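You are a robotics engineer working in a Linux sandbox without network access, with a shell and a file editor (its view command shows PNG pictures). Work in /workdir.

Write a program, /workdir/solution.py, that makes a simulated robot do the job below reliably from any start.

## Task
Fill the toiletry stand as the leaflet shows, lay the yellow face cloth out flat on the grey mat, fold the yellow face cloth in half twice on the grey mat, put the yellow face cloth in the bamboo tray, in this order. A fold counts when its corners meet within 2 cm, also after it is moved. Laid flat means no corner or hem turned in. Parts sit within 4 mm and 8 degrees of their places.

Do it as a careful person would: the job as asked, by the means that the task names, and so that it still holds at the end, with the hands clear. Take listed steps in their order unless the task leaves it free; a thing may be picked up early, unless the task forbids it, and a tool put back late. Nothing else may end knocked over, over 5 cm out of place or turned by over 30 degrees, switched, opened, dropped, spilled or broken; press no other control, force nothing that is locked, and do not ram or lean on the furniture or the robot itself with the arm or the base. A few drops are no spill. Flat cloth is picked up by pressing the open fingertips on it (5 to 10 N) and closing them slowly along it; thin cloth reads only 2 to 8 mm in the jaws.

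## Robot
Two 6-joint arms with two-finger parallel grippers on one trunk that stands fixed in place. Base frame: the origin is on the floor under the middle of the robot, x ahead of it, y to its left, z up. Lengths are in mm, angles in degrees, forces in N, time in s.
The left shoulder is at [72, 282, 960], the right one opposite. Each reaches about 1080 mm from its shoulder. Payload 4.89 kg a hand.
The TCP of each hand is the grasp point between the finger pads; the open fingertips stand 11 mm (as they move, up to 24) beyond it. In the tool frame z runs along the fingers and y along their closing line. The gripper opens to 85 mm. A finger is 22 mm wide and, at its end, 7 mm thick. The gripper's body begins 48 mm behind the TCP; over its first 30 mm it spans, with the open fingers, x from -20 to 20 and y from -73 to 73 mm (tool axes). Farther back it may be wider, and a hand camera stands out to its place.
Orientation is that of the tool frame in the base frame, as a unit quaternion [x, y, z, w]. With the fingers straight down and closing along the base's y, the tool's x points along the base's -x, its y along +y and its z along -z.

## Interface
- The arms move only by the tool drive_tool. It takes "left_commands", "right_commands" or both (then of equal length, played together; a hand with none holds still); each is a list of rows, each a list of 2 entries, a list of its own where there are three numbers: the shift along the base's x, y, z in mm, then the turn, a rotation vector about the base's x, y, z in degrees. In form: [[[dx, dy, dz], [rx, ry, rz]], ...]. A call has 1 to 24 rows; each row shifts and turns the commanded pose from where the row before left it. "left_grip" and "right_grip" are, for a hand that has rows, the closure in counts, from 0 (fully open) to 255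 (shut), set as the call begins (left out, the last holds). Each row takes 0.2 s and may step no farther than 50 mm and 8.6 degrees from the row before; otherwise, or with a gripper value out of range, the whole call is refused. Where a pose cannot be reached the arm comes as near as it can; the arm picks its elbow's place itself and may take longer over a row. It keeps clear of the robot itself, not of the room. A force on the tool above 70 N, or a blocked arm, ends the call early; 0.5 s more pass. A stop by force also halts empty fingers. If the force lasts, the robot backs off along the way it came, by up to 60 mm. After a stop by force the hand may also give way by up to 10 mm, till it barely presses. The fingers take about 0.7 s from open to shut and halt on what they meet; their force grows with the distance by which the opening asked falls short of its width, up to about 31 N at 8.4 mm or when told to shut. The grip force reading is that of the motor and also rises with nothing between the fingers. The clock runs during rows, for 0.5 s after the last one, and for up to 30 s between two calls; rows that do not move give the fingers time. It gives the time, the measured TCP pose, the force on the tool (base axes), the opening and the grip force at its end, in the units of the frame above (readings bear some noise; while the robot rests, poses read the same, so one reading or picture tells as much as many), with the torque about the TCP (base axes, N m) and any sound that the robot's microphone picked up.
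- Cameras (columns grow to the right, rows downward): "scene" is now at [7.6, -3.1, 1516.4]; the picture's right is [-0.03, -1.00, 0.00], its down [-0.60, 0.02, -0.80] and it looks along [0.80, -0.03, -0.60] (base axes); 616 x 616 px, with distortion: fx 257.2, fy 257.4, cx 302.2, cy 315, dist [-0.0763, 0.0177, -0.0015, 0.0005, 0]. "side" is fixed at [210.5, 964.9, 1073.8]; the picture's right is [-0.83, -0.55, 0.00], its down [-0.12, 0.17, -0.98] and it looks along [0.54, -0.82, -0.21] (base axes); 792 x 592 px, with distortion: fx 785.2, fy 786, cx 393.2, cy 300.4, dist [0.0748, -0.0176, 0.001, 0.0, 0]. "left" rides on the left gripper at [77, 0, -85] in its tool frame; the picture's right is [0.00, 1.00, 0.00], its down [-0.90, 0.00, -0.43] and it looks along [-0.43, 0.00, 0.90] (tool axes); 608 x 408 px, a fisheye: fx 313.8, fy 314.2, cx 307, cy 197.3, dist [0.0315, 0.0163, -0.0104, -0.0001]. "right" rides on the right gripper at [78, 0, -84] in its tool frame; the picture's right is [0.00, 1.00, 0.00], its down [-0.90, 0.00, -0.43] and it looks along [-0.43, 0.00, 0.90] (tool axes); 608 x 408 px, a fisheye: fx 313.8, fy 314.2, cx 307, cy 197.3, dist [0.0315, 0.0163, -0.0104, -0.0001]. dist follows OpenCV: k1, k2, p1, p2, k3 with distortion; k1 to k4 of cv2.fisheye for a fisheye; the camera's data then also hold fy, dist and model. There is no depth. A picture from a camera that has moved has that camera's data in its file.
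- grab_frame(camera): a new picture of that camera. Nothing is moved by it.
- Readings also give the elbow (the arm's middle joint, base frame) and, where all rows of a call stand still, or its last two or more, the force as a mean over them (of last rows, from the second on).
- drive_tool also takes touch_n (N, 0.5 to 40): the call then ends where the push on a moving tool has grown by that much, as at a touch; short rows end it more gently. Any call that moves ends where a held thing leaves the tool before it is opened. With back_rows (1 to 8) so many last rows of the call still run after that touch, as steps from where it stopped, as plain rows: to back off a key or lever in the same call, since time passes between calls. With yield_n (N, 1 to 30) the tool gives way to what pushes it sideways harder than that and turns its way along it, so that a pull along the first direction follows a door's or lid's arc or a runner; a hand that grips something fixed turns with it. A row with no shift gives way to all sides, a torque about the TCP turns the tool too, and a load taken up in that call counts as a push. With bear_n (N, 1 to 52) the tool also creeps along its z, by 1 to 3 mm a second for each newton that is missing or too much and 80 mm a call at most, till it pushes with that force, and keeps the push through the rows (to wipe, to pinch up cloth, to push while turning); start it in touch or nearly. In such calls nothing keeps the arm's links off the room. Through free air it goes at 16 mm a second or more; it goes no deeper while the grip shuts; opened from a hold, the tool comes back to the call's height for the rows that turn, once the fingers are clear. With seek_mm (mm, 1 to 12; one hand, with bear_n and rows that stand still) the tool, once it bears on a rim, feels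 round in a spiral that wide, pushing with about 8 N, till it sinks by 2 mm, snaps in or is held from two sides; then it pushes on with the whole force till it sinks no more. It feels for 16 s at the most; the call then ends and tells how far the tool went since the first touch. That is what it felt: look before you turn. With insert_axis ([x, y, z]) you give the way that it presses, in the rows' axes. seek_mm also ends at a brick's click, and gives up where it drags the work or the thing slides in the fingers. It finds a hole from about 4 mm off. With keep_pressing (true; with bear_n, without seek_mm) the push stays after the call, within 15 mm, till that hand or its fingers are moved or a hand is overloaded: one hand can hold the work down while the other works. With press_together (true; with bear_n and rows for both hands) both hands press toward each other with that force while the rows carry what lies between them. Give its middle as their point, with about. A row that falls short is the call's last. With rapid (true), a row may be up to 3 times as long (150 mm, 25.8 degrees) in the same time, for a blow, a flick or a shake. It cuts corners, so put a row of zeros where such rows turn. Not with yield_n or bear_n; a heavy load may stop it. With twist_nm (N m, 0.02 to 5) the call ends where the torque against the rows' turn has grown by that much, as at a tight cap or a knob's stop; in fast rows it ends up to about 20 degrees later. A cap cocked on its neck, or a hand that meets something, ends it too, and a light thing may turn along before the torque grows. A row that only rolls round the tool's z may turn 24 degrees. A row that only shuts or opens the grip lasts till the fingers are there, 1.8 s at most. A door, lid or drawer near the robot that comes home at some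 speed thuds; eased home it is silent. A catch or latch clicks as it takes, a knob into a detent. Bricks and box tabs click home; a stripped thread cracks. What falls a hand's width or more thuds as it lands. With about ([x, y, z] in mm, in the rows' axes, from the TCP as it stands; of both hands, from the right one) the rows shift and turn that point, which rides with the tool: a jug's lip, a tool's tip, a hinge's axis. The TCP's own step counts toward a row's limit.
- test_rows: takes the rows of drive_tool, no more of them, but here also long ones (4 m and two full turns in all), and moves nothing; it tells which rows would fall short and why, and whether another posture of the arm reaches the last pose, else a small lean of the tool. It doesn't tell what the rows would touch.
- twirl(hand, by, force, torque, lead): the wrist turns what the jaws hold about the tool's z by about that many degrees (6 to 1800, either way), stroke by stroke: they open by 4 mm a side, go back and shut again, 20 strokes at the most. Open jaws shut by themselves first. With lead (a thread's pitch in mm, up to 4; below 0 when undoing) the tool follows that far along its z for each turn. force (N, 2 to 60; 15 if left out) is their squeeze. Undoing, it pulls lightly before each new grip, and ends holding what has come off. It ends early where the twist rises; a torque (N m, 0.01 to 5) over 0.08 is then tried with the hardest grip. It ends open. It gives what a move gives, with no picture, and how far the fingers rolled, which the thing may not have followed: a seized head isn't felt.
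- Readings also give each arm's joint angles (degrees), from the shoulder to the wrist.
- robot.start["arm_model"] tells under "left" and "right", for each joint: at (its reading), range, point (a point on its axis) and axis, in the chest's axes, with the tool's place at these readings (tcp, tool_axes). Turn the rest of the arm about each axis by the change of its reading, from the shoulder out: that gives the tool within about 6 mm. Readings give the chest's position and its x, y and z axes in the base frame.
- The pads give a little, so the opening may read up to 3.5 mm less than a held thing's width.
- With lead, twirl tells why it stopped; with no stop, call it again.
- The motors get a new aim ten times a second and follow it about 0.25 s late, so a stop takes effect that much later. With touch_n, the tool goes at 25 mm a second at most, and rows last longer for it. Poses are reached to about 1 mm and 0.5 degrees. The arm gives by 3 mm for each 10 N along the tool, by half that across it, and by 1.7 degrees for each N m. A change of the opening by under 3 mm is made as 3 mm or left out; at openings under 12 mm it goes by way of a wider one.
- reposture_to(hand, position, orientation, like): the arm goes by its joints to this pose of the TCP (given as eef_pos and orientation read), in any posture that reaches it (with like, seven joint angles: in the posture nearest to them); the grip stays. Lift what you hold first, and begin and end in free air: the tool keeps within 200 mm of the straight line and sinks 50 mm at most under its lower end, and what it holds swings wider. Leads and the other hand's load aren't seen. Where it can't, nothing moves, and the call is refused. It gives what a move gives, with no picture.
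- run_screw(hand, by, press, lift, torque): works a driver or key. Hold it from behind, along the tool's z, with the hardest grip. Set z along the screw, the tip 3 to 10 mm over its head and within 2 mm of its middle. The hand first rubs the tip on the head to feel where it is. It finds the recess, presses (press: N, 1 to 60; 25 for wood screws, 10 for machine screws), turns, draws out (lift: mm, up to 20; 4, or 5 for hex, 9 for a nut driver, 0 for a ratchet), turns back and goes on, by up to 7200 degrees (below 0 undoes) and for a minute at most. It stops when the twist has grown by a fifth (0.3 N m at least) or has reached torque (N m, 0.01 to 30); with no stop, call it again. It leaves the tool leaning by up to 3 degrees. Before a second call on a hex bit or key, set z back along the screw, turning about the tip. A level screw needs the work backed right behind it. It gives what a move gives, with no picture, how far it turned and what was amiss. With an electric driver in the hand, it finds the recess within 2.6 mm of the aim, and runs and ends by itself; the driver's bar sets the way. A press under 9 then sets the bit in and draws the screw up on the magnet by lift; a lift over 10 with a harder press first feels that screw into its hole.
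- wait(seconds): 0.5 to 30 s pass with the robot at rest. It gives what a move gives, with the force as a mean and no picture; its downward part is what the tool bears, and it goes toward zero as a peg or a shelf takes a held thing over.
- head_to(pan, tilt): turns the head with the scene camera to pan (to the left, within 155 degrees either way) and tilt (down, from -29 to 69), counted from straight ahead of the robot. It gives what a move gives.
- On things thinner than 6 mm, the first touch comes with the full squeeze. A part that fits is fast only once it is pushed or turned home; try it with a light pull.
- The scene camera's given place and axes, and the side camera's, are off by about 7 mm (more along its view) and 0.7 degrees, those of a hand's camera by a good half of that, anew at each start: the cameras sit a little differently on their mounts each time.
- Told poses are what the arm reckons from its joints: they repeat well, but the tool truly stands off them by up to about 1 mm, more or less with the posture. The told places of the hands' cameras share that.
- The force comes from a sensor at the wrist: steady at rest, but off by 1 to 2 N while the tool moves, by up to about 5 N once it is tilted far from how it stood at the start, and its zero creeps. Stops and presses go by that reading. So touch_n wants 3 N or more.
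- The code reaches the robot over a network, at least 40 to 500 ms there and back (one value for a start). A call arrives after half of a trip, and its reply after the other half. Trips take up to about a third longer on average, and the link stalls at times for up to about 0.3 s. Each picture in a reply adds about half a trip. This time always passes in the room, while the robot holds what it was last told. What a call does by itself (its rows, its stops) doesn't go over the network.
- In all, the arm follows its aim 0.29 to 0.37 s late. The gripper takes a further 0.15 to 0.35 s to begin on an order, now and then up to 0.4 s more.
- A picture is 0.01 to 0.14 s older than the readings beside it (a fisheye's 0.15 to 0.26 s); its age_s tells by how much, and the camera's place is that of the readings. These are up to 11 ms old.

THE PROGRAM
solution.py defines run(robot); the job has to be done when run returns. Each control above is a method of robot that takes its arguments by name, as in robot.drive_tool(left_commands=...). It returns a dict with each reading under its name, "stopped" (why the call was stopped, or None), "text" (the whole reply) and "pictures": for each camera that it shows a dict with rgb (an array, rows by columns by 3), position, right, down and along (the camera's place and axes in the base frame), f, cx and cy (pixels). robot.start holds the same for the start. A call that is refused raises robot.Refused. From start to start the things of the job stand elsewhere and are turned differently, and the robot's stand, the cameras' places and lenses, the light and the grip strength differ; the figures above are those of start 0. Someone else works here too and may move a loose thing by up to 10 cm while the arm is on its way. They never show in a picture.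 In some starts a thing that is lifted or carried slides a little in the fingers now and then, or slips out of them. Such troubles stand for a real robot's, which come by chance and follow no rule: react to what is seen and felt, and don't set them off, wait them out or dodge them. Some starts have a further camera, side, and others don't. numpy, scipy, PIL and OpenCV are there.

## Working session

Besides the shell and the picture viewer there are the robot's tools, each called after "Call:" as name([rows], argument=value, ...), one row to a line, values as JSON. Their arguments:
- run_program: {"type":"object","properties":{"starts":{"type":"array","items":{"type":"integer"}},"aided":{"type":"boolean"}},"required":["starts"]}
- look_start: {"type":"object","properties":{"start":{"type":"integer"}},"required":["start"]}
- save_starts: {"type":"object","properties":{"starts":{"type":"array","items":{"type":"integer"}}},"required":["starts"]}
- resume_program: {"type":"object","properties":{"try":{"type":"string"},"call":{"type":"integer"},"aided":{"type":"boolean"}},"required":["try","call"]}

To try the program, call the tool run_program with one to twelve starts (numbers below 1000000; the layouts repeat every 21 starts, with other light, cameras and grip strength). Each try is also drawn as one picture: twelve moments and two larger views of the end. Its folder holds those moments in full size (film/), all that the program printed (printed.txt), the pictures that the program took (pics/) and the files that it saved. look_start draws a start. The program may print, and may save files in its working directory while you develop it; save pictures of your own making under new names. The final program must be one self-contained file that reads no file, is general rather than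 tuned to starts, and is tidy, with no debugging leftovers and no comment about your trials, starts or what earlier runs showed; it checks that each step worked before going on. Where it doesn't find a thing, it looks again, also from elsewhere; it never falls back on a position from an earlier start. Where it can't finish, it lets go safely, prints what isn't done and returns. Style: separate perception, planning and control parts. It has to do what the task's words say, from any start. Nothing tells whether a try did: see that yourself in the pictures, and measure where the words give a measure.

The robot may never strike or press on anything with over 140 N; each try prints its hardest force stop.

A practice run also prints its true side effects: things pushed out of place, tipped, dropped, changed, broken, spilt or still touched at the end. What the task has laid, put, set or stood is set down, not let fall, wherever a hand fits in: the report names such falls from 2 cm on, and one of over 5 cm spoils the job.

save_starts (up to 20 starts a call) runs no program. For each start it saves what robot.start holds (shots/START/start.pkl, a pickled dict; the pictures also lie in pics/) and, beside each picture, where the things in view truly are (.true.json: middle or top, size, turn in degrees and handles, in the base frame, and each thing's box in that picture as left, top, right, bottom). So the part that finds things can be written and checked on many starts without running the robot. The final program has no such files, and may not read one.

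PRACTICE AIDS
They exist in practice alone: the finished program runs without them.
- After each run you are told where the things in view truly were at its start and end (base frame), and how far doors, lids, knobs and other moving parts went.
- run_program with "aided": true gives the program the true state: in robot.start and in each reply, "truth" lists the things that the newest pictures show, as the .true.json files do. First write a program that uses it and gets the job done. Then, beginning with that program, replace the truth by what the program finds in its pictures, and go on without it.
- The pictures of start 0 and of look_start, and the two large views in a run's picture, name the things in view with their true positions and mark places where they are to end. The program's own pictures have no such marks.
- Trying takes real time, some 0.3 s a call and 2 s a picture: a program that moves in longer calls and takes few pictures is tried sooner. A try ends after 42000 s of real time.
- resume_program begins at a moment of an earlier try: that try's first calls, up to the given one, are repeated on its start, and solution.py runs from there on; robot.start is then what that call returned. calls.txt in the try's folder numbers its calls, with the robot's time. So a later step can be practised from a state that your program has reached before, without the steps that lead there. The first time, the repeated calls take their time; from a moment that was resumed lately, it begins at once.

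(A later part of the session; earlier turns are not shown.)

```bash
cd /workdir/dev/src; cat 10_base.py 15_things.py 20_view.py 22_parts.py
```

```text
"""Fill the toiletry stand, then spread the face cloth, fold it twice and put it in the tray.

Lengths are in mm, angles in degrees and forces in N, all in the robot's base frame.
The parts of this file: geometry, what is known of the things, perception, planning, control, the job.
"""
from dataclasses import dataclass, replace
from functools import cached_property
from itertools import chain, combinations, product

import cv2
import numpy as np
from scipy.ndimage import gaussian_filter1d, map_coordinates, maximum_filter1d, minimum_filter1d
from scipy.optimize import least_squares
from scipy.spatial.transform import Rotation


class Trouble(Exception):
    """The job cannot go on."""


# ======================================================================================================
# Geometry
# ======================================================================================================

HANDS = ("left", "right")
SIDE = {"left": 1, "right": -1}
OTHER = {"left": "right", "right": "left"}
FINGERS_DOWN = Rotation.from_quat([0, 1, 0, 0])
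UP = np.array([0.0, 0.0, 1.0])
SQUARE_NORMALS = np.array([[1, 0], [0, 1], [-1, 0], [0, -1]])
norm = np.linalg.norm


def unit(vector):
    vector = np.asarray(vector, float)
    return vector / np.maximum(norm(vector, axis=-1, keepdims=True), 1e-9)


def heading(angle):
    angle = np.radians(angle)
    return np.stack([np.cos(angle), np.sin(angle)], -1)


def bearing(vector):
    return float(np.degrees(np.arctan2(vector[1], vector[0])))


def wrap(angle, period=360.0):
    return (angle + period / 2) % period - period / 2


def cross(a, b):
    return a[..., 0] * b[..., 1] - a[..., 1] * b[..., 0]


def left_of(vector):
    return np.stack([-vector[..., 1], vector[..., 0]], -1)


def at_height(xy, z):
    """Points of the plan, lifted to a height."""
    xy = np.asarray(xy, float)[..., :2]
    return np.concatenate([xy, np.broadcast_to(z, xy.shape[:-1])[..., None]], -1)


def line_through(points):
    middle = points.mean(0)
    return middle, np.linalg.svd(points - middle, full_matrices=False)[2][0]


def crossing(line, other):
    (point, direction), (other_point, other_direction) = line, other
    return point + direction * cross(other_point - point, other_direction) / cross(direction, other_direction)


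def tilting(lean):
    return Rotation.from_rotvec([lean[1], -lean[0], 0], degrees=True)


class Pose:
    """A hand's TCP. From fingers down and closing along y, it turns by yaw and then leans:
    the lean is a vector in the plan that says where the fingers point and by how many degrees."""

    def __init__(self, pos, yaw=0.0, lean=(0.0, 0.0)):
        self.pos, self.yaw, self.lean = np.array(pos, float), float(yaw), np.array(lean, float)

    @classmethod
    def from_reading(cls, pos, quaternion, yaw_near):
        rotation = Rotation.from_quat(quaternion)
        along = rotation.as_matrix()[:, 2]
        lean = unit(along[:2]) * np.degrees(np.arccos(np.clip(-along[2], -1, 1)))
        yaw = (tilting(lean).inv() * rotation * FINGERS_DOWN.inv()).as_rotvec(degrees=True)[2]
        return cls(pos, yaw_near + wrap(yaw - yaw_near), lean)

    @cached_property
    def rotation(self):
        return tilting(self.lean) * Rotation.from_euler("z", self.yaw, degrees=True) * FINGERS_DOWN

    @cached_property
    def axes(self):
        return self.rotation.as_matrix()

    def to_base(self, points):
        return self.pos + np.asarray(points, float) @ self.axes.T

    def to_tool(self, points):
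        return (np.asarray(points, float) - self.pos) @ self.axes

    def moved(self, shift):
        return Pose(self.pos + shift, self.yaw, self.lean)

    def up(self, rise):
        return self.moved([0, 0, rise])

    def at(self, pos):
        return Pose(pos, self.yaw, self.lean)

    def turned(self, turn):
        return Pose.from_reading(self.pos, (turn * self.rotation).as_quat(), self.yaw)

    def toward(self, other, share):
        return Pose(self.pos + share * (other.pos - self.pos), self.yaw + share * (other.yaw - self.yaw),
                    self.lean + share * (other.lean - self.lean))


@dataclass(frozen=True)
class Rect:
    """A level rectangle: its middle, the bearing of its length, its length and width, its height."""
    centre: np.ndarray
    yaw: float
    size: np.ndarray
    z: float

    @property
    def axes(self):
        return heading(np.array([self.yaw, self.yaw + 90]))

    def to_base(self, local):
        return self.centre + np.asarray(local, float) @ self.axes

    def to_local(self, points):
        return (np.asarray(points, float)[..., :2] - self.centre) @ self.axes.T

    def outside_by(self, points):
        """How far points lie beyond the nearest side; negative inside."""
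        return (np.abs(self.to_local(points)) - self.size / 2).max(-1)

    @property
    def corners(self):
        return self.to_base(np.array([[1, 1], [-1, 1], [-1, -1], [1, -1]]) * self.size / 2)

    def rim(self, count, share=0.9):
        """Points along the four sides, and the outward normals there."""
        run = np.linspace(-share, share, count)[:, None]
        normals = np.repeat(SQUARE_NORMALS, count, axis=0)
        points = (normals + np.tile(run, (4, 1)) * left_of(normals)) * self.size / 2
        return self.to_base(points), normals @ self.axes


def enclosing_rect(points, z, yaw_near=0.0):
    """The smallest rectangle round the points, with its first axis within 45 degrees of yaw_near."""
    centre, size, yaw = cv2.minAreaRect(np.asarray(points, np.float32))
    if abs(wrap(yaw - yaw_near, 180)) > 45:
        size = size[::-1]
    return Rect(np.array(centre), yaw_near + wrap(yaw - yaw_near, 90), np.array(size), z)


# ------------------------------------------------------------------------------------------------------
# The arms and hands
# ------------------------------------------------------------------------------------------------------

ARM_BASE = {hand: np.array([60.0, 420.0 * SIDE[hand], 960.0]) for hand in HANDS}
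TOOL_LENGTH, WRIST_OFFSET, WRIST_LINK, LONGEST_SPAN = 242.0, 134.0, 100.0, 810.0
FULL_OPENING = 85.0
CAMERA_PLACE = (77.0, 0.0, -85.0)
YAW_RANGE = 155.0


def wrist_span(hand, pose):
    """The distance from shoulder to wrist that a pose needs."""
    along = pose.axes[:, 2]
    wrist = pose.pos - TOOL_LENGTH * along - ARM_BASE[hand]
    offset = np.degrees(np.arcsin(min(1.0, WRIST_OFFSET / norm(wrist[:2]))))
    outward = heading(bearing(wrist) + SIDE[hand] * offset)
    wrist = wrist - WRIST_LINK * unit(np.cross(along, at_height(left_of(outward), 0)))
    return float(np.hypot(wrist[:2] @ outward, wrist[2]))


def outward_from(hand, point):
    return unit(np.asarray(point)[:2] - ARM_BASE[hand][:2])


def yaw_is_possible(hand, point, yaw):
    return abs(yaw - bearing(outward_from(hand, point))) <= YAW_RANGE


def within_reach(hand, pose):
    """The pose, leaning away from the robot by as much more as the arm needs to get there."""
    if wrist_span(hand, pose) <= LONGEST_SPAN:
        return pose
    outward, low, high = outward_from(hand, pose.pos), 0.0, 50.0
    for _ in range(9):
        middle = (low + high) / 2
        if wrist_span(hand, Pose(pose.pos, pose.yaw, pose.lean + middle * outward)) <= LONGEST_SPAN:
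            high = middle
        else:
            low = middle
    return Pose(pose.pos, pose.yaw, pose.lean + high * outward)


def tip_length(opening):
    """How far the fingertips stand beyond the TCP."""
    return float(np.interp(opening, [0, 30, 50, 70, FULL_OPENING], [24, 23.5, 21, 16.5, 11]))


# ======================================================================================================
# What is known of the things
# ======================================================================================================

USUAL_TABLE_HEIGHT = 740.0   # where the survey begins; it measures the true height
MAT_THICKNESS = 3.0
STAND_SIZE, STAND_HEIGHT, HOLE_DEPTH = np.array([318.0, 72.0]), 22.0, 16.0
TRAY_SIZE, TRAY_HEIGHT, TRAY_FLOOR, TRAY_WALL = np.array([195.0, 195.0]), 26.0, 6.0, 7.0
CLOTH_SIDE, CLOTH_THICKNESS = 283.0, 5.0

# Log red/green, log blue/green and log lightness, each counted from the table's.
COLOURS = {"table": (0.0, 0.0, -0.1), "mat": (-0.08, 0.16, -0.6), "walnut": (0.38, -0.33, -1.15),
           "bamboo": (0.16, -0.33, -0.3), "blue": (-0.35, 0.42, -1.0), "orange": (0.45, -0.65, -0.55),
           "purple": (0.24, 0.62, -0.65), "green": (-0.46, -0.40, -0.7), "white": (-0.04, 0.12, -0.15),
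           "pink": (0.25, 0.17, -0.2)}
COLOUR_WEIGHTS = np.array([1, 1, 0.2])
CLOTH_YELLOWNESS = 0.48


@dataclass(frozen=True)
class Part:
    """A round part of the toiletry set."""
    name: str
    colour: str
    profile: tuple     # (height, radius) pairs of the coloured body
    hole: float        # its place along the stand, from the middle toward the mug's end
    seat: float        # how high its foot is above the table when it is in its place
    sinks: float       # how deep it then sits in its hole
    tip_height: float  # how high above its foot the fingertips take it
    cap: tuple = ()    # (height, radius) pairs of a white cap

    @property
    def radius(self):
        return max(radius for _, radius in self.profile)

    @property
    def height(self):
        return max(height for height, _ in self.profile + self.cap)


SEAT = STAND_HEIGHT - HOLE_DEPTH
BOTTLE, CAP = ((0, 14), (3, 15), (59, 15), (63.3, 13.5), (69.7, 9.5)), ((69.7, 9.5), (84.5, 9.4))
MUG = Part("mug", "blue", ((0, 25), (6, 25.3), (75.3, 25.3)), 121.5, SEAT, HOLE_DEPTH, 22)
LOTION = Part("lotion bottle", "orange", BOTTLE, 59.5, SEAT, HOLE_DEPTH, 22, CAP)
SHOWER_GEL = Part("shower gel bottle", "purple", BOTTLE, 5.5, SEAT, HOLE_DEPTH, 22, CAP)
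SHAMPOO = Part("shampoo bottle", "green", BOTTLE, -48.5, SEAT, HOLE_DEPTH, 22, CAP)
DISH = Part("soap dish", "white", ((0, 21), (20, 21.5), (20, 29), (33, 29)), -114.5, SEAT, HOLE_DEPTH, 19)
SOAP = Part("soap", "pink", ((0, 22), (17, 22.5), (21, 19.5)), DISH.hole, SEAT + 25.5, 7.5, 7)
LEAFLET_ORDER = (MUG, LOTION, SHOWER_GEL, SHAMPOO, DISH, SOAP)
STAND_PARTS = LEAFLET_ORDER[:-1]


@dataclass(frozen=True)
class Body:
    """A part somewhere in the room: the middle of its foot, the way its axis points, and how much of
    its height is hidden in a hole."""
    part: Part
    foot: np.ndarray
    axis: np.ndarray
    hidden: float = 0.0

    @property
    def solids(self):
        """Points on the coloured body and, if there is one, on the cap."""
        across = unit(np.cross(self.axis, [0.6, 0.8, 0.1]))
        ring = heading(np.arange(0, 360, 12)) @ [across, np.cross(self.axis, across)]
        return [np.concatenate([self.foot + max(height, self.hidden) * self.axis + radius * ring
                                for height, radius in profile])
                for profile in (self.part.profile, self.part.cap) if profile]

    @property
    def middle(self):
        return self.foot + self.axis * self.part.height / 2

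    @property
    def top(self):
        return max(solid[:, 2].max() for solid in self.solids)

    @property
    def tilt(self):
        return float(np.degrees(np.arccos(np.clip(self.axis[2], -1, 1))))

    def moved(self, shift):
        return replace(self, foot=self.foot + shift)

    def carried(self, old, new):
        """Where it is after the hand that holds it went from one pose to another."""
        return Body(self.part, new.to_base(old.to_tool(self.foot)), new.axes @ old.axes.T @ self.axis)

    def distance_to(self, points):
        along = (points - self.middle) @ self.axis
        across = norm(points - self.middle - along[:, None] * self.axis, axis=1)
        return np.hypot(np.maximum(across - self.part.radius, 0), np.maximum(np.abs(along) - self.part.height / 2, 0))


def standing(part, xy, z):
    return Body(part, at_height(xy, z), UP)


def seated(part, stand):
    """The part in its place in the stand."""
    foot = at_height(stand.to_base([part.hole, 0]), stand.z - STAND_HEIGHT + part.seat)
    return Body(part, foot, UP, max(0.0, STAND_HEIGHT - part.seat))


# ======================================================================================================
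# Perception
# ======================================================================================================

MOUNT_SPREAD = np.array([10, 10, 10, 1, 1, 1, 0.5, 0.5])


class View:
    """A picture of a hand's fisheye camera, and what it takes to relate its pixels to the room.

    mount corrects the camera's told place and axes: three shifts and three turns in its own axes, then the
    arm's tilt about the base's x and y. white is the table's colour as this camera sees it, and mat is the
    grey mat once that is found."""

    def __init__(self, picture, hand_pose, opening, mount, white, mat):
        self.picture, self.hand_pose, self.opening = picture, hand_pose, opening
        self.white, self.mat = white, mat
        self.rgb = cv2.GaussianBlur(picture["rgb"].astype(np.float32), (0, 0), 0.7)
        self.focal = np.array([picture["f"], picture["fy"]])
        self.centre = np.array([picture["cx"], picture["cy"]])
        self._likenesses = {}
        self.remount(mount)

    def remount(self, mount):
        told = Rotation.from_matrix(np.transpose([self.picture[axis] for axis in ("right", "down", "along")]))
        self.origin = self.picture["position"] + told.apply(mount[:3])
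        turn, tilt = Rotation.from_rotvec([mount[3:6], [*mount[6:], 0]], degrees=True)
        self.axes = (tilt * told * turn).as_matrix()

    def _distortion(self, angle):
        return np.polyval([*self.picture["dist"][3::-1], 1], angle * angle)

    def project(self, points):
        local = (np.asarray(points, float) - self.origin) @ self.axes
        angle = np.minimum(np.arctan2(norm(local[..., :2], axis=-1), local[..., 2]), 1.4)
        return self.centre + self.focal * unit(local[..., :2]) * (angle * self._distortion(angle))[..., None]

    def rays(self, pixels):
        offset = (np.asarray(pixels, float) - self.centre) / self.focal
        angle = radius = norm(offset, axis=-1)
        for _ in range(6):
            angle = radius / self._distortion(angle)
        return at_height(unit(offset) * np.sin(angle)[..., None], np.cos(angle)) @ self.axes.T

    def to_plane(self, pixels, z):
        rays = self.rays(pixels)
        return self.origin[:2] + rays[..., :2] * ((z - self.origin[2]) / np.minimum(rays[..., 2], -0.05))[..., None]

    def sample(self, image, points):
        return pick(image, self.project(points))

    def scale_at(self, point):
        """Pixels to the millimetre at a point."""
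        return self.focal[0] / norm(point - self.origin)

    def shadow_of(self, solids, margin):
        """The pixels that convex solids, each given by its corners, cover."""
        mask = np.zeros(self.rgb.shape[:2], np.uint8)
        for points in solids:
            cv2.fillConvexPoly(mask, cv2.convexHull(np.round(self.project(points)).astype(np.int32)), 1)
        return cv2.dilate(mask, disc(margin)) > 0
< truncated lines 382-548 >
...4):
        mat, mounts = unpack(values)
        seen = []
        for hand in HANDS:
            for view in views[hand]:
                view.remount(mounts[hand])
                pixels, fall = view.level_edges(-view.lightness, view.clear, *mat.rim(30), mat.z, reach)
                seen.append((hand, view, pixels[fall > 20]))
        values = least_squares(misfit, values, args=(seen,), loss="cauchy", f_scale=reach / 8, x_scale="jac").x
    return unpack(values)


def table_colour(views, mat):
    """The table's colour just beside the mat."""
    points, normals = mat.rim(30)
    points = at_height(points + 12 * normals, mat.z - MAT_THICKNESS)
    colours = np.concatenate([
        np.stack([view.sample(view.rgb[..., i], points) for i in range(3)], -1)[view.sample(view.clear, points) > 0.5]
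        for view in views]) + 6
    return np.median(colours / colours[:, 1:2], axis=0)


@dataclass(frozen=True)
class Edge:
    """The table's near edge: a point on it, and the direction from there into the table."""
    point: np.ndarray
    inward: np.ndarray

    def overhang(self, points):
        return (self.point - np.asarray(points, float)[..., :2]) @ self.inward


def find_table_edge(views, mat):
    """The line in front of the mat along which the table's colour ends."""
    z, points = mat.z - MAT_THICKNESS, []
    run = np.arange(6.0, 150.0)
    probes = mat.to_base(np.dstack(np.meshgrid(-mat.size[0] / 2 - run, np.linspace(-0.5, 0.5, 25) * mat.size[1])))
    for view in views:
        colours = np.stack([view.sample(layer, at_height(probes, z)) for layer in np.moveaxis(view.colour, -1, 0)], -1)
        change = norm(gaussian_filter1d(colours, 1.0, axis=1) - colours[:, :4].mean(1, keepdims=True), axis=2)
        ends = np.arange(len(probes)), (change > 0.06).argmax(1)
        visible = np.minimum.accumulate(view.sample(view.clear, at_height(probes, z)), axis=1) > 0.5
        points.extend(probes[ends][visible[ends] & (ends[1] > 0)])
    if len(points) < len(probes):
        raise Trouble("the table's edge is not to be seen")
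    local = mat.to_local(points)
    line = least_squares(lambda line: np.polyval(line, local[:, 1]) - local[:, 0], [0, np.median(local[:, 0])],
                         loss="cauchy", f_scale=1.5).x
    return Edge(mat.to_base([line[1], 0]), unit([1, -line[0]]) @ mat.axes)


# ------------------------------------------------------------------------------------------------------
# The parts, the stand and the tray
# ------------------------------------------------------------------------------------------------------

UPRIGHT = 8.0   # the most that an upright part seems to lean
WEAKEST_EDGE, GOOD_FIT = 0.05, 0.6
FAIR_MATCH, GOOD_MATCH, SURE_MATCH = 0.3, 0.5, 0.75


def silhouette_edges(view, clear, body, reach):
    """For each solid of the body: the edges near its silhouette, as edges_between gives them."""
    silhouettes, edges = [view.project(solid) for solid in body.solids], []
    reach = reach * view.scale_at(body.middle)
    image = view.likeness(SOAP.colour) if body.part is SOAP else view.rgb  # a dark gap rings the soap in its dish
    for i, silhouette in enumerate(silhouettes):
        rim, normals = along_hull(silhouette, 32 if i else 64)
        for in_front in silhouettes[i + 1:]:
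            visible = beyond_hull(in_front, rim) > reach / 2
            rim, normals = rim[visible], normals[visible]
        edges.append(edges_between(image, clear, rim - normals * reach, rim + normals * reach))
    return edges


def match(view, clear, body):
    """From 0 to 1: how well the picture agrees with the body, in its outline and in its colour."""
    scale, shares = view.scale_at(body.middle), []
    for solid, (pixels, steps) in zip(body.solids, silhouette_edges(view, clear, body, max(2.2, 4 / scale))):
        agreeing = (np.abs(beyond_hull(view.project(solid), pixels)) < 1.2 + 0.5 * scale) & (steps > WEAKEST_EDGE)
        shares.append(agreeing.sum() / max(np.isfinite(steps).sum(), 0.4 * len(steps), 1))
    coloured = (view.likeness(body.part.colour) > 0.5) & (clear > 0.5)
    inside = view.shadow_of(body.solids[:1], 0) & ~view.shadow_of(body.solids[1:], 0) & (clear > 0.5)
    around = view.shadow_of(body.solids, int(8 * scale) + 2) & ~view.shadow_of(body.solids, int(1.5 * scale) + 1)
    filled = (coloured & inside).sum() / max(inside.sum(), 1)
    spilt = (coloured & around).sum() / max(around.sum(), 1)
    return float(np.mean(shares) * min(1.0, filled / 0.25) * (1 - spilt))


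def fit_body(view, clear, body, shifts, turns=(), reaches=(6, 4, 2.5)):
    """Move a body till its silhouette lies on the picture's edges.
    shifts are vectors and turns are rotation vectors, each as long as that motion is likely to be."""
    shifts, turns = np.reshape(shifts, (-1, 3)), np.reshape(turns, (-1, 3))
    scale, solids = view.scale_at(body.middle), [solid - body.middle for solid in body.solids]

    def motion(values):
        turn = Rotation.from_rotvec(values[len(shifts):] @ turns, degrees=True)
        return body.middle + values[:len(shifts)] @ shifts, turn

    def moved(values):
        place, turn = motion(values)
        return replace(body, foot=place + turn.apply(body.foot - body.middle), axis=turn.apply(body.axis))

    def misfit(values, seen):
        place, turn = motion(values)
        return np.concatenate([beyond_hull(view.project(place + turn.apply(solid)), pixels) / scale
                               for solid, pixels in zip(solids, seen)] + [0.4 * values])

    values = np.zeros(len(shifts) + len(turns))
    for reach in reaches:
        seen = [pixels[step > WEAKEST_EDGE] for pixels, step in silhouette_edges(view, clear, moved(values), reach)]
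        values = least_squares(misfit, values, args=(seen,), loss="cauchy", f_scale=reach / 5, ftol=1e-3).x
    return moved(values)


def spots_of(view, part, area):
    """Pixels in the middle of patches that have the part's colour and about its size."""
    z = area.z + part.profile[-1][0] * 0.75
    plan = Plan(view, area.centre, area.size.max() / 2, z, pitch=3.0)
    patch = plan.of(view.likeness(part.colour) * view.clear > 0.5)
    score = cv2.GaussianBlur(patch, (0, 0), part.radius / 6) - cv2.GaussianBlur(patch, (0, 0), part.radius / 1.5)
    peaks = (score > 0.15) & (score == cv2.dilate(score, disc(6))) & (area.outside_by(plan.points) < 0)
    return plan.pixels[peaks][np.argsort(-score[peaks])][:6]


def guesses_at(view, part, spot, z):
    """The part on a level surface behind a pixel: upright, then on its side along the patch of its colour."""
    body_height = part.profile[-1][0]
    for share in (0.75, 0.55, 0.95):
        yield standing(part, view.to_plane(spot, z + body_height * share), z)
    plan = Plan(view, view.to_plane(spot, z + part.radius), body_height, z + part.radius)
    patch = plan.points[plan.of(view.likeness(part.colour) * view.clear) > 0.5]
    if part.height > 2 * part.radius and len(patch) > 10:
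        middle, direction = line_through(patch)
        for axis in at_height([direction, -direction], 0):
            yield Body(part, at_height(middle, z + part.radius) - axis * body_height / 2, axis)


def guesses_on(view, part, spot, stand):
    """The part in a hole of the stand or on top of it, if the pixel shows a place there."""
    for hole in STAND_PARTS if part is not SOAP else [SOAP]:
        body = seated(part, stand).moved(at_height((hole.hole - part.hole) * stand.axes[0], 0))
        if norm(view.project(body.middle) - spot) < 30 * view.scale_at(body.middle):
            yield body
    yield from (body for body in guesses_at(view, part, spot, stand.z) if stand.outside_by(body.middle) < 5)


def fit_resting(view, clear, body):
    """fit_body, by the motions that leave the body resting on a level surface."""
    return fit_body(view, clear, body, 10 * np.eye(3)[:2], 20 * UP if body.tilt > 45 else ())


def find_part(view, part, area, stand=None):
    """The part within an area, or None, and how well it matches. It may lie or lean, but more likely stands."""
    def rated(body):
        return body, match(view, view.clear, body) - 0.1 * (body.tilt > UPRIGHT)

    found = [(None, 0.0)]
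    for spot in spots_of(view, part, area):
        guesses = chain(guesses_at(view, part, spot, area.z), guesses_on(view, part, spot, stand) if stand else ())
        found += [rated(fit_resting(view, view.clear, guess)) for guess in guesses]
        if max(quality for _, quality in found) > SURE_MATCH:
            break
    body, quality = max(found, key=lambda option: option[1])
    if body and quality < SURE_MATCH:
        leaning, better = rated(fit_body(view, view.clear, body, 10 * np.eye(3), 20 * np.eye(3), reaches=(9, 6, 4, 2.5)))
        if better > quality + 0.1 and leaning.axis @ body.axis < np.cos(np.radians(UPRIGHT)):
            body, quality = leaning, better
    return (body if quality > GOOD_MATCH else None), quality


def find_again(view, body, others=()):
    """The body once more, near where it is thought to rest, or None."""
    clear, away = view.clear_of(others), at_height(unit(body.foot[:2] - view.origin[:2]), 0)
    fits = [fit_resting(view, clear, body.moved(shift * away)) for shift in (0, -5, 5)]
    found = max(fits, key=lambda fit: match(view, clear, fit))
    return found if match(view, clear, found) > GOOD_MATCH else None


def find_in_hand(view, body):
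    """The held body, at another place only if it clearly is not where it was thought to be; or None."""
    slides = sorted(np.arange(-6, body.part.height - body.part.tip_height, 6), key=abs)
    fits = [fit_body(view, view.clear, body.moved(-slide * UP), np.diag([0.5, 0.5, 8]), reaches=(4, 2.5))
            for slide in slides]
    matches = [match(view, view.clear, fit) - 0.05 * (norm(fit.foot - body.foot) > 4) for fit in fits]
    found = fits[int(np.argmax(matches))]
    if max(matches) < GOOD_MATCH:
        return None
    return found if norm(found.foot - body.foot) > 4 else body


def find_seated(view, part, stand, others=()):
    """The part if it sits in its place in the stand, else None."""
    clear, place = view.clear_of(others), seated(part, stand)
    found = fit_body(view, clear, place, 3 * np.eye(3)[:2], reaches=(3.5, 2.5))
    least_match, farthest = (FAIR_MATCH, 4.0) if part is SOAP else (GOOD_MATCH, 2.5)
    return found if match(view, clear, found) > least_match and norm(found.foot - place.foot) < farthest else None


def box_points(rect, height):
    """Points on the top and bottom rims of a box whose top is the rectangle."""
    rim = rect.rim(2, share=1.0)[0]
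    return np.concatenate([at_height(rim, rect.z), at_height(rim, rect.z - height)])


def fit_box(view, likeness, clear, rect, height, holes=(), focus=None, reaches=(9, 5, 3)):
    """Move a box on the table till its outline lies on the edges of its colour and its holes, given as
    (place along it, radius), lie on dark discs. What is near the focus counts most.
    Gives the box and the share of the visible edges that agree with it."""
    darkness, arc = -np.log(view.lightness + 6), np.arange(-110, 111, 7.5)
    near_rims = [heading(arc + bearing(view.origin[:2] - rect.to_base([place, 0]))) for place, _ in holes]

    def outline(box):
        return view.to_plane(view.project(box_points(box, height)), box.z)

    def misfit(values, rim, discs):
        box = replace(rect, centre=values[:2], yaw=values[2])
        errors = [beyond_hull(outline(box), rim) - values[3]]
        errors += [norm(box.to_local(disc) - [place, 0], axis=1) - radius - values[4]
                   for disc, (place, radius) in zip(discs, holes)]
        return np.concatenate(errors)

    def weighted(values, rim, discs):
        points = np.concatenate([rim, *discs])
        weight = 1 if focus is None else 0.3 + np.exp(-(norm(points - focus, axis=1) / 60) ** 2)
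        drift = values - [*rect.centre, rect.yaw, 0, 0]
        return np.concatenate([misfit(values, rim, discs) * weight, drift * [0.02, 0.02, 0.05, 1, 1]])

    values, box = np.array([*rect.centre, rect.yaw, 0, 0]), rect
    for reach in reaches:
        edges = [view.level_edges(likeness, clear, *along_hull(outline(box), 120), box.z, reach)]
        edges += [view.level_edges(darkness, clear, box.to_base([place, 0]) + radius * ring, ring, box.z, reach)
                  for (place, radius), ring in zip(holes, near_rims)]
        rim, *discs = [view.to_plane(pixels[fall > 0.15], box.z) for pixels, fall in edges]
        values = least_squares(weighted, values, args=(rim, discs), loss="cauchy", f_scale=reach / 6).x
        box = replace(rect, centre=values[:2], yaw=values[2])
    visible = sum(np.isfinite(fall).sum() for _, fall in edges)
    return box, float((np.abs(misfit(values, rim, discs)) < 1.5).sum() / max(visible, 50))


def fit_stand(view, stand, filled, bodies, focus=None):
    """The stand near where it is thought to be, and how well it fits. filled are the parts that are in it."""
    holes = [(part.hole, part.profile[0][1] + 1.2) for part in STAND_PARTS if part not in filled]
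    clear = view.clear_of(list(bodies) + [seated(part, stand) for part in filled])
    return fit_box(view, view.likeness("walnut"), clear, stand, STAND_HEIGHT, holes, focus)


def boxes_of(view, likeness, area, size, height):
    """Rough places of boxes of this size and colour, with their length along their first axis."""
    plan = Plan(view, area.centre, area.size.max() / 2, area.z + height, pitch=2.0)
    patches = cv2.morphologyEx(opened(plan.of(likeness * view.clear) > 0.5, 1), cv2.MORPH_CLOSE, disc(3))
    for outline in plan.outlines(patches)[:4]:
        rect = enclosing_rect(outline, area.z + height)
        if rect.size[1] > 1.3 * rect.size[0]:
            rect = enclosing_rect(outline, rect.z, 90)
        if np.all(np.abs(rect.size - size - 8) < 28):
            yield replace(rect, size=size)


def find_stand(view, area, filled):
    """The stand, with its first axis toward the mug's hole, or None."""
    best, best_fit = None, 0.55
    wood = np.max([view.likeness(name) for name in ["walnut"] + [part.colour for part in filled if part.cap]], axis=0)
    for rect in boxes_of(view, wood, area, STAND_SIZE, STAND_HEIGHT):
        for turn in (0, 180):
            stand, _ = fit_stand(view, replace(rect, yaw=rect.yaw + turn), filled, ())
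            stand, fit = fit_stand(view, stand, filled, ())
            fit += 0.05 * sum(find_seated(view, part, stand) is not None for part in filled)
            if fit > best_fit:
                best, best_fit = stand, fit
    return best


def find_tray(view, area):
    """The tray's rim, or None."""
    wood = np.max([view.likeness(name) for name in ("bamboo", "walnut", "orange")], axis=0)
    wood *= view.yellowness < CLOTH_YELLOWNESS
    for rect in boxes_of(view, wood, area, TRAY_SIZE, TRAY_HEIGHT):
        tray, fit = fit_box(view, wood, view.clear, rect, TRAY_HEIGHT)
        if fit > 0.4:
            return tray
    return None
```

```bash
cd /workdir/dev/src; sed -n 55,215p 20_view.py
```

```text
        """Pixels to the millimetre at a point."""
        return self.focal[0] / norm(point - self.origin)

    def shadow_of(self, solids, margin):
        """The pixels that convex solids, each given by its corners, cover."""
        mask = np.zeros(self.rgb.shape[:2], np.uint8)
        for points in solids:
            cv2.fillConvexPoly(mask, cv2.convexHull(np.round(self.project(points)).astype(np.int32)), 1)
        return cv2.dilate(mask, disc(margin)) > 0

    @cached_property
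    def clear(self):
        """1 where the picture shows the room, 0 where the hand is in the way."""
        half, tip = self.opening / 2, tip_length(self.opening)
        boxes = [((-12, 12), (half, half + 8), (tip - 40, tip)),
                 ((-13, 13), (half + 3, half + 15), (tip - 58, tip - 24)),
                 ((-18, 18), (min(half, 20) + 10, half * 0.4 + 56), (-80, tip - 53)),
                 ((-20, 20), (0, 40), (-90, -56))]
        solids = [self.hand_pose.to_base(np.array(list(product(*box))) * [1, side, 1])
                  for box in boxes for side in (1, -1)]
        clear = ~self.shadow_of(solids, 5)
        clear[:2] = clear[-2:] = clear[:, :2] = clear[:, -2:] = False
        return clear.astype(np.float32)

    @cached_property
    def lightness(self):
        return self.rgb.mean(-1)

    @cached_property
    def colour(self):
        """Each pixel's colour, in the terms of COLOURS."""
        tone = np.log((self.rgb + 6) / self.white)
        shade = np.log(self.lightness / np.percentile(self.lightness, 85) + 0.01)
        colour = np.dstack([tone[..., 0] - tone[..., 1], tone[..., 2] - tone[..., 1], shade])
        return (colour * COLOUR_WEIGHTS).astype(np.float32)

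    def likeness(self, name):
        """From 0 to 1 for each pixel, and over 0.5 where this colour is nearer than any other known one."""
        if name not in self._likenesses:
            likeness = np.ones_like(self.lightness)
            for other, rival in COLOURS.items():
                if other != name:
                    apart = np.subtract(COLOURS[name], rival) * COLOUR_WEIGHTS
                    toward = (apart / (apart @ apart)).astype(np.float32)
                    nearness = self.colour @ toward - np.float32(rival * COLOUR_WEIGHTS @ toward)
                    if (name, other) == ("white", "mat"):  # off the mat, that grey is white in the shade
                        nearness[~self.shadow_of([at_height(self.mat.rim(8, 1.0)[0], self.mat.z)], 2)] = 1
                    likeness = np.minimum(likeness, nearness)
            self._likenesses[name] = np.maximum(likeness, 0)
        return self._likenesses[name]

    @cached_property
    def yellowness(self):
        red, green, blue = np.moveaxis(self.rgb, -1, 0)
        return (np.minimum(red, green) - blue) / (np.maximum(red, green) + 10)

    def clear_of(self, bodies):
        return self.clear * ~self.shadow_of([solid for body in bodies for solid in body.solids], 3)

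    def level_edges(self, image, clear, points, normals, z, reach):
        """edges_between, across edges that lie in a level plane."""
        starts, ends = (self.project(at_height(points + way * reach * normals, z)) for way in (-1, 1))
        return edges_between(image, clear, starts, ends)


class Plan:
    """A square piece of a level plane as a view shows it: an image whose columns run along x, rows along y."""

    def __init__(self, view, centre, half, z, pitch=1.0):
        self.view, self.pitch, self.corner = view, pitch, np.asarray(centre, float)[:2] - half
        run = np.arange(0, 2 * half, pitch)
        self.points = np.dstack(np.meshgrid(run, run)) + self.corner
        self.pixels = view.project(at_height(self.points, z)).astype(np.float32)

    def of(self, image):
        return cv2.remap(np.asarray(image, np.float32), self.pixels, None, cv2.INTER_LINEAR)

    def outlines(self, mask):
        """The outlines of the mask's patches, counter-clockwise, the largest first."""
        found, _ = cv2.findContours(mask.astype(np.uint8), cv2.RETR_EXTERNAL, cv2.CHAIN_APPROX_NONE)
        found = [c if cv2.contourArea(c, True) > 0 else c[::-1] for c in found]
        return [c[:, 0] * self.pitch + self.corner for c in sorted(found, key=cv2.contourArea, reverse=True)]


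def pick(image, pixels):
    return map_coordinates(image, [pixels[..., 1], pixels[..., 0]], order=1, cval=0.0, output=np.float32)


def edges_between(image, clear, starts, ends):
    """The pixel on each line from start to end where the image falls most steeply (an RGB image: where its
    colour changes most), and the size of that step: NaN where the place is hidden."""
    run = np.linspace(0, 1, 33)
    probes = starts[:, None] + run[:, None] * (ends - starts)[:, None]
    layers = np.array([pick(layer, probes) for layer in np.moveaxis(np.atleast_3d(image), -1, 0)])
    slopes = np.gradient(gaussian_filter1d(layers, 1.0, axis=2), axis=2)
    if len(layers) == 1:
        step = np.maximum(-slopes[0], 0)
    else:
        red, green, blue = slopes / (layers.mean(2, keepdims=True) + 6)
        step = norm(np.dstack([red - green, blue - green, (red + green + blue) / 3]) * COLOUR_WEIGHTS, axis=2)
    step *= np.abs(np.arange(len(run)) - step.argmax(1)[:, None]) <= 8
    weight = np.maximum(step - 0.5 * step.max(1, keepdims=True), 0) + 1e-9
    share = weight @ run / weight.sum(1)
    size = np.where(pick(clear, probes).min(1) > 0.5, step.sum(1) * (np.abs(share - 0.5) < 0.43), np.nan)
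    return starts + share[:, None] * (ends - starts), size


def hull_of(points):
    """The corners of the convex hull, and the outward normal of the side that begins at each."""
    corners = points[cv2.convexHull(points.astype(np.float32), returnPoints=False)[:, 0]]
    return corners, -left_of(unit(np.roll(corners, -1, 0) - corners))


def along_hull(points, count):
    """Evenly spaced points on the convex hull, and the outward normals there."""
    corners, normals = hull_of(points)
    sides = np.roll(corners, -1, 0) - corners
    ends = np.cumsum(norm(sides, axis=1))
    run = (np.arange(count) + 0.5) / count * ends[-1]
    side = np.searchsorted(ends, run)
    return corners[side] + sides[side] - unit(sides[side]) * (ends[side] - run)[:, None], normals[side]


def beyond_hull(points, probes):
    """How far the probes lie outside the points' convex hull; negative inside."""
    corners, normals = hull_of(points)
    return (probes @ normals.T - (corners * normals).sum(1)).max(1)


def disc(radius):
    return cv2.getStructuringElement(cv2.MORPH_ELLIPSE, (2 * radius + 1, 2 * radius + 1))


def opened(mask, radius):
    return cv2.morphologyEx(mask.astype(np.uint8), cv2.MORPH_OPEN, disc(radius))


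def area_of(outline):
    return cv2.contourArea(np.asarray(outline, np.float32))


# ------------------------------------------------------------------------------------------------------
# The mat, which also serves to calibrate the cameras
# ------------------------------------------------------------------------------------------------------

def find_mat(view):
    """The mat as the most rectangular dark grey patch of about its size, or None."""
    z = USUAL_TABLE_HEIGHT + MAT_THICKNESS
    plan = Plan(view, view.to_plane(view.centre, z), 600, z, pitch=3.0)
    lightness, usable = plan.of(view.lightness), (plan.of(view.clear) > 0.5) & (plan.of(view.yellowness) < 0.12)
    bright = np.percentile(view.lightness, 90)
    best, best_fill = None, 0.9
    for level in np.arange(0.4, 0.85, 0.05):
        for outline in plan.outlines(opened(usable & (lightness < level * bright), 2))[:5]:
            rect = enclosing_rect(outline, z)
            if 290 < rect.size.min() and rect.size.max() < 430 and area_of(outline) / rect.size.prod() > best_fill:
                best, best_fill = rect, area_of(outline) / rect.size.prod()
    return best


def calibrate(views, mat):
```

```bash
cd /workdir/dev/src; cat 30_plan_parts.py 40_control.py 50_job.py
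```

```text
# ======================================================================================================
# Planning
# ======================================================================================================

def hand_spheres(pose, opening):
    """Spheres that cover the fingers, the gripper and its camera: their middles and their radii."""
    half = opening / 2
    paired = [(0, half + 3, tip_length(opening) - 10, 11), (0, half + 8, -10, 14), (0, half + 14, -35, 20),
              (0, 53, -63, 22), (0, 25, -68, 22)]
    spheres = np.array(paired + [(x, -y, z, radius) for x, y, z, radius in paired]
                       + [(0, 0, -105, 42), (0, 0, -150, 45), (83, 0, -98, 28), (-50, 0, -120, 28)])
    return pose.to_base(spheres[:, :3]), spheres[:, 3]


def clearance(pose, opening, bodies, boxes=()):
    """The narrowest gap between the hand and bodies, or boxes that are given by their tops."""
    middles, radii = hand_spheres(pose, opening)
    distances = [body.distance_to(middles) for body in bodies]
    distances += [np.hypot(np.maximum(box.outside_by(middles), 0), np.maximum(middles[:, 2] - box.z, 0))
                  for box in boxes]
    return min([np.inf] + [float((distance - radii).min()) for distance in distances])


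def yaws_closing_along(direction, liked):
    """The yaws at which the fingers close along a direction, the nearest to the liked one first."""
    return sorted(wrap(bearing(direction) - 90, 180) + np.array([-180, 0, 180]), key=lambda yaw: abs(yaw - liked))


def walls_of(tray):
    return [Rect(tray.to_base(normal * (tray.size - TRAY_WALL) / 2), tray.yaw,
                 np.where(normal, TRAY_WALL, tray.size), tray.z) for normal in SQUARE_NORMALS]


# ------------------------------------------------------------------------------------------------------
# Taking and placing the parts
# ------------------------------------------------------------------------------------------------------

AMPLE_CLEARANCE = 14.0
CARRY_MARGIN = 24.0


@dataclass(frozen=True)
class Transfer:
    """How a part gets to its place: the hand's pose and opening as it takes it, and its yaw as it lets go."""
    grasp: Pose
    opening: float
    place_yaw: float


def grasp_pose(body, yaw, lean):
    """The pose that takes an upright part, leaning about the closing line only."""
    part = body.part
    pose = Pose(body.foot + UP * (part.tip_height + 11 * np.sin(np.radians(abs(lean)))), yaw, lean * heading(yaw))
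    along, tips = pose.axes[:, 2], tip_length(2 * part.radius)
    return pose.moved(at_height(along * min(tips, part.height / 5), 0) - along * tips)


def release_opening(part):
    return 2 * part.radius + 14


def placing_pose(pose, body, foot, yaw):
    """The pose in which a hand that holds the body has its foot at a place, after turning it about the vertical."""
    turn = heading(yaw - pose.yaw)
    turned = Pose(pose.pos, yaw, pose.lean[0] * turn + pose.lean[1] * left_of(turn))
    return turned.moved(foot - body.carried(pose, turned).foot)


def plan_transfer(hand, body, goal, others, stand):
    """The way to take a part and to set it in its place that best keeps the hand clear of all else."""
    def best(place, lean, openings, boxes):
        """(merit, pose, opening) of the best grasp of a part at a place."""
        options = []
        for turn, opening in product(range(-105, 106, 15), openings):
            pose = grasp_pose(place, bearing(outward_from(hand, place.foot)) + turn, lean)
            if wrist_span(hand, pose.up(100)) < LONGEST_SPAN - 5:
                gap = min(clearance(pose, opening, others, boxes), AMPLE_CLEARANCE)
                options.append((gap - 0.06 * abs(turn) - 0.25 * (openings[0] - opening), pose, opening))
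        return max(options, key=lambda option: option[0], default=None)

    openings = [min(FULL_OPENING, 2 * body.part.radius + spare) for spare in (26, 14)]
    transfers = []
    for lean in range(0, 41, 4):
        take, place = best(body, lean, openings, [stand]), best(goal, lean, [release_opening(body.part)], [])
        if take and place:
            transfers.append((take[0] + place[0] - 0.2 * lean, Transfer(take[1], take[2], place[1].yaw)))
    if not transfers:
        raise Trouble(f"the {body.part.name} is out of reach")
    return max(transfers, key=lambda option: option[0])[1]


def fallen_grasps(hand, body, opening, table_z):
    """Poses within reach that take a lying or leaning part across its middle, and how awkward they are."""
    toward_top, tips = unit(body.axis[:2]), tip_length(2 * body.part.radius)
    for yaw, lean, roll in product(yaws_closing_along(left_of(toward_top), 0), range(-30, 51, 10), (0, -12, 12, -22, 22)):
        pose = Pose(body.middle, yaw, -lean * toward_top).turned(Rotation.from_rotvec(roll * body.axis, degrees=True))
        pose = pose.moved((10 - tips) * pose.axes[:, 2])
        lowest = pose.to_base(list(product((-11, 11), (-opening / 2 - 5, opening / 2 + 5), [tips])))[:, 2].min()
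        pose = pose.up(max(0, table_z + 1 - lowest))
        if yaw_is_possible(hand, pose.pos, pose.yaw) and wrist_span(hand, pose.up(60)) < LONGEST_SPAN:
            yield pose, 0.4 * abs(roll) + 0.1 * abs(lean)


def plan_righting(hand, body, spot, others, stand):
    """How to take a part that is not upright and to set it down at a free spot: upright if the hand can turn it
    so far, else on its side with its foot away from the robot. Gives the grasp, the opening and the last pose."""
    opening, options = min(FULL_OPENING, 2 * body.part.radius + 22), []
    table = Rect(spot[:2], 0.0, np.array([2000.0, 2000.0]), stand.z - STAND_HEIGHT - 4)
    hinge, outward = at_height(-left_of(unit(body.axis[:2])), 0), outward_from(hand, spot)
    for grasp, awkwardness in fallen_grasps(hand, body, opening, stand.z - STAND_HEIGHT):
        merit = min(clearance(grasp, opening, others, [stand, table]), 4) * 3 - awkwardness
        for tilt, turn in product((0, 90), range(-180, 180, 30)):
            pose = grasp.turned(Rotation.from_rotvec(turn * UP, degrees=True)
                                * Rotation.from_rotvec((body.tilt - tilt) * hinge, degrees=True))
            held = body.carried(grasp, pose)
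            pose = pose.moved(spot - at_height(held.middle, held.solids[0][:, 2].min()))
            if (norm(pose.lean) < 62 and yaw_is_possible(hand, spot, pose.yaw)
                    and wrist_span(hand, pose.up(150)) < LONGEST_SPAN
                    and clearance(pose, opening, others, [stand, table]) > 2):
                worth = -40 - 10 * held.axis[:2] @ outward if tilt else (pose.lean @ outward - 2 * norm(pose.lean)) / 10
                options.append((merit + worth - abs(turn) / 60, grasp, pose))
    if not options:
        raise Trouble(f"the {body.part.name} has fallen where the hand cannot take it")
    _, grasp, pose = max(options, key=lambda option: option[0])
    return grasp, opening, pose


def carry_height(body, goal, others, stand):
    """How high the foot has to be for the straight way to the goal."""
    way = np.linspace(body.foot[:2], goal.foot[:2], 40)
    tops = [other.top for other in others
            if norm(way - other.middle[:2], axis=1).min() < body.part.radius + other.part.radius + 21]
    return max([stand.z] + tops) + CARRY_MARGIN


def plan_part_way(body, goal, others, stand):
    """Where a carried part's foot halts: lifted, just over the stand's side, and over the goal.
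    A part that slides down on the way is seen at the second halt, before it can push the stand far."""
    way = at_height(np.linspace(body.foot, goal.foot, 100), carry_height(body, goal, others, stand))
    return way[0], way[np.argmax(stand.outside_by(way) < body.part.radius - 8)], way[-1]


def tap_offsets():
    """Where to try a part on its hole, the likeliest first."""
    rings = [radius * heading(np.arange(count) * 360 / count + turn)
             for radius, count, turn in ((1.7, 4, 0), (2.6, 4, 45), (3.6, 8, 0))]
    return np.concatenate([[[0, 0]], *rings])


# ======================================================================================================
# Control
# ======================================================================================================

STILL = [[0, 0, 0], [0, 0, 0]]
LONGEST_CALL, LONGEST_TURN = 24, 7.0


def grip_counts(opening):
    return int(np.clip(round(255 * (1 - opening / FULL_OPENING)), 0, 255))


def rows_along(hand, start, goal, count):
    """The drive rows that take a hand to the goal in so many steps, and the pose where they end."""
    poses = [start] + [within_reach(hand, start.toward(goal, i / count)) for i in range(1, count + 1)]
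    return [[(b.pos - a.pos).tolist(), (b.rotation * a.rotation.inv()).as_rotvec(degrees=True).tolist()]
            for a, b in zip(poses, poses[1:])], poses[-1]


class Arms:
    """Moves both arms and takes pictures with their cameras."""

    def __init__(self, robot):
        self.robot, self.state = robot, robot.start
        self.mount = {hand: np.zeros_like(MOUNT_SPREAD) for hand in HANDS}
        self.white, self.mat = {hand: np.ones(3) for hand in HANDS}, None

    def pose(self, hand):
        pos = self.state[hand + "_eef_pos"]
        return Pose.from_reading(pos, self.state[hand + "_orientation"], bearing(outward_from(hand, pos)))

    def opening(self, hand):
        return self.state[hand + "_grip_width"]

    def is_gripping(self, hand):
        return self.state[hand + "_gripper_force"] > 5 and self.opening(hand) > 1.5

    def force(self, hand):
        return np.array(self.state[hand + "_ft_force"])

    def look(self, hand):
        picture = self.robot.grab_frame(camera=hand)["pictures"][hand]
        return View(picture, self.pose(hand), self.opening(hand), self.mount[hand], self.white[hand], self.mat)

    def _drive(self, rows, openings, options):
        """Send the rows, in several calls if they are many. Gives why they were stopped, or None."""
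        grips = {hand + "_grip": grip_counts(opening) for hand, opening in (openings or {}).items()}
        for first in range(0, len(next(iter(rows.values()))), LONGEST_CALL):
            commands = {hand + "_commands": rows[hand][first:first + LONGEST_CALL] for hand in rows}
            self.state = self.robot.drive_tool(**commands, **grips, **options)
            grips = {}
            if self.state["stopped"]:
                break
        return self.state["stopped"]

    def move(self, ways, openings=None, step=45.0, settle=0, **options):
        """Take hands through their lists of poses, in time with each other.
        Gives why they did not get to the end, or None."""
        rows, last = {hand: [] for hand in ways}, {hand: self.pose(hand) for hand in ways}
        for goals in zip(*ways.values()):
            count = max(int(norm(goal.pos - last[hand].pos) / step) + 1 for hand, goal in zip(ways, goals))
            while True:
                legs = {hand: rows_along(hand, last[hand], goal, count) for hand, goal in zip(ways, goals)}
                turn = max(norm(row[1]) for leg, _ in legs.values() for row in leg)
                if turn <= LONGEST_TURN:
                    break
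                count = int(count * turn / LONGEST_TURN) + 1
            for hand, (leg, end) in legs.items():
                rows[hand] += leg
                last[hand] = end
        stopped = self._drive({hand: rows[hand] + [STILL] * settle for hand in ways}, openings, options)
        if not stopped and any(norm(self.pose(hand).pos - last[hand].pos) > 12 for hand in ways):
            return "fell short"
        return stopped

    def go(self, hand, *poses, opening=None, **options):
        return self.move({hand: poses}, None if opening is None else {hand: opening}, **options)

    def set_opening(self, hands, opening, rows=1, **options):
        return self._drive({hand: [STILL] * rows for hand in hands}, {hand: opening for hand in hands}, options)

    def bear(self, hands, force, rows=3, **options):
        return self._drive({hand: [STILL] * rows for hand in hands}, None, dict(options, bear_n=force))

    def travel(self, goals, height, opening=None):
        """Take hands to poses: straight up to a height, across, and straight down; then let them come to rest."""
        ways = {}
        for hand, goal in goals.items():
            start = self.pose(hand)
            level = height if norm(goal.pos[:2] - start.pos[:2]) > 15 or abs(goal.yaw - start.yaw) > 10 else 0
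            ways[hand] = [pose.up(max(0, level - pose.pos[2])) for pose in (start, goal)] + [goal]
        return self.move(ways, None if opening is None else dict.fromkeys(goals, opening), settle=2)


# ======================================================================================================
# The job
# ======================================================================================================

def parking_pose(hand):
    return Pose([500, 480 * SIDE[hand], USUAL_TABLE_HEIGHT + 360])


class Workplace:
    """The arms with their cameras calibrated, the mat from which all searches start, and the table's edge."""

    def __init__(self, arms):
        self.arms = arms
        self.mat = self._locate_mat()
        views = {hand: self._look_round_mat(hand) for hand in HANDS}
        self.mat, arms.mount = calibrate(views, self.mat)
        arms.white, arms.mat = {hand: table_colour(views[hand], self.mat) for hand in HANDS}, self.mat
        self.table_z = self.mat.z - MAT_THICKNESS
        for hand in HANDS:
            for view in views[hand]:
                view.white = arms.white[hand]
        self.edge = find_table_edge(views["left"] + views["right"], self.mat)

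    def above_mat(self, x, y, height, yaw=0.0, lean=(0.0, 0.0)):
        return Pose(at_height(self.mat.centre + [x, y], self.mat.z + height), yaw, lean)

    def level_at(self, point):
        """The height of the mat or the table under a point."""
        return self.mat.z if self.mat.outside_by(point) < 0 else self.table_z

    def region(self, x, y, size):
        """A piece of the table, counted from the mat's middle."""
        return Rect(self.mat.centre + [x, y], 0.0, np.array(size, float), self.table_z)

    def _locate_mat(self):
        height = USUAL_TABLE_HEIGHT + 390
        self.arms.travel({"right": parking_pose("right")}, height - 30)
        for x, y in ((660, 60), (660, 220), (660, -100), (560, 60), (760, 60)):
            self.arms.travel({"left": Pose([x, y, height], 0, (6, 0))}, height - 30, FULL_OPENING)
            mat = find_mat(self.arms.look("left"))
            if mat:
                return mat
        raise Trouble("the grey mat is not to be seen")

    def _look_round_mat(self, hand):
        side, views = SIDE[hand], []
        for x, y, height, yaw, lean in ((-110, 10, 375, 0, 6), (-100, 0, 190, 0, 0), (-20, -50, 250, 90, 0),
                                        (-60, 60, 220, -45, 25), (0, 100, 330, -90, 0), (30, 50, 220, -150, 0)):
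            pose = self.above_mat(x, side * y, height, side * yaw, lean * heading(side * yaw))
            self.arms.go(hand, pose, opening=FULL_OPENING, settle=2)
            views.append(self.arms.look(hand))
        self.arms.go(hand, self.above_mat(-180, 350 * side, 350), parking_pose(hand))
        return views
```

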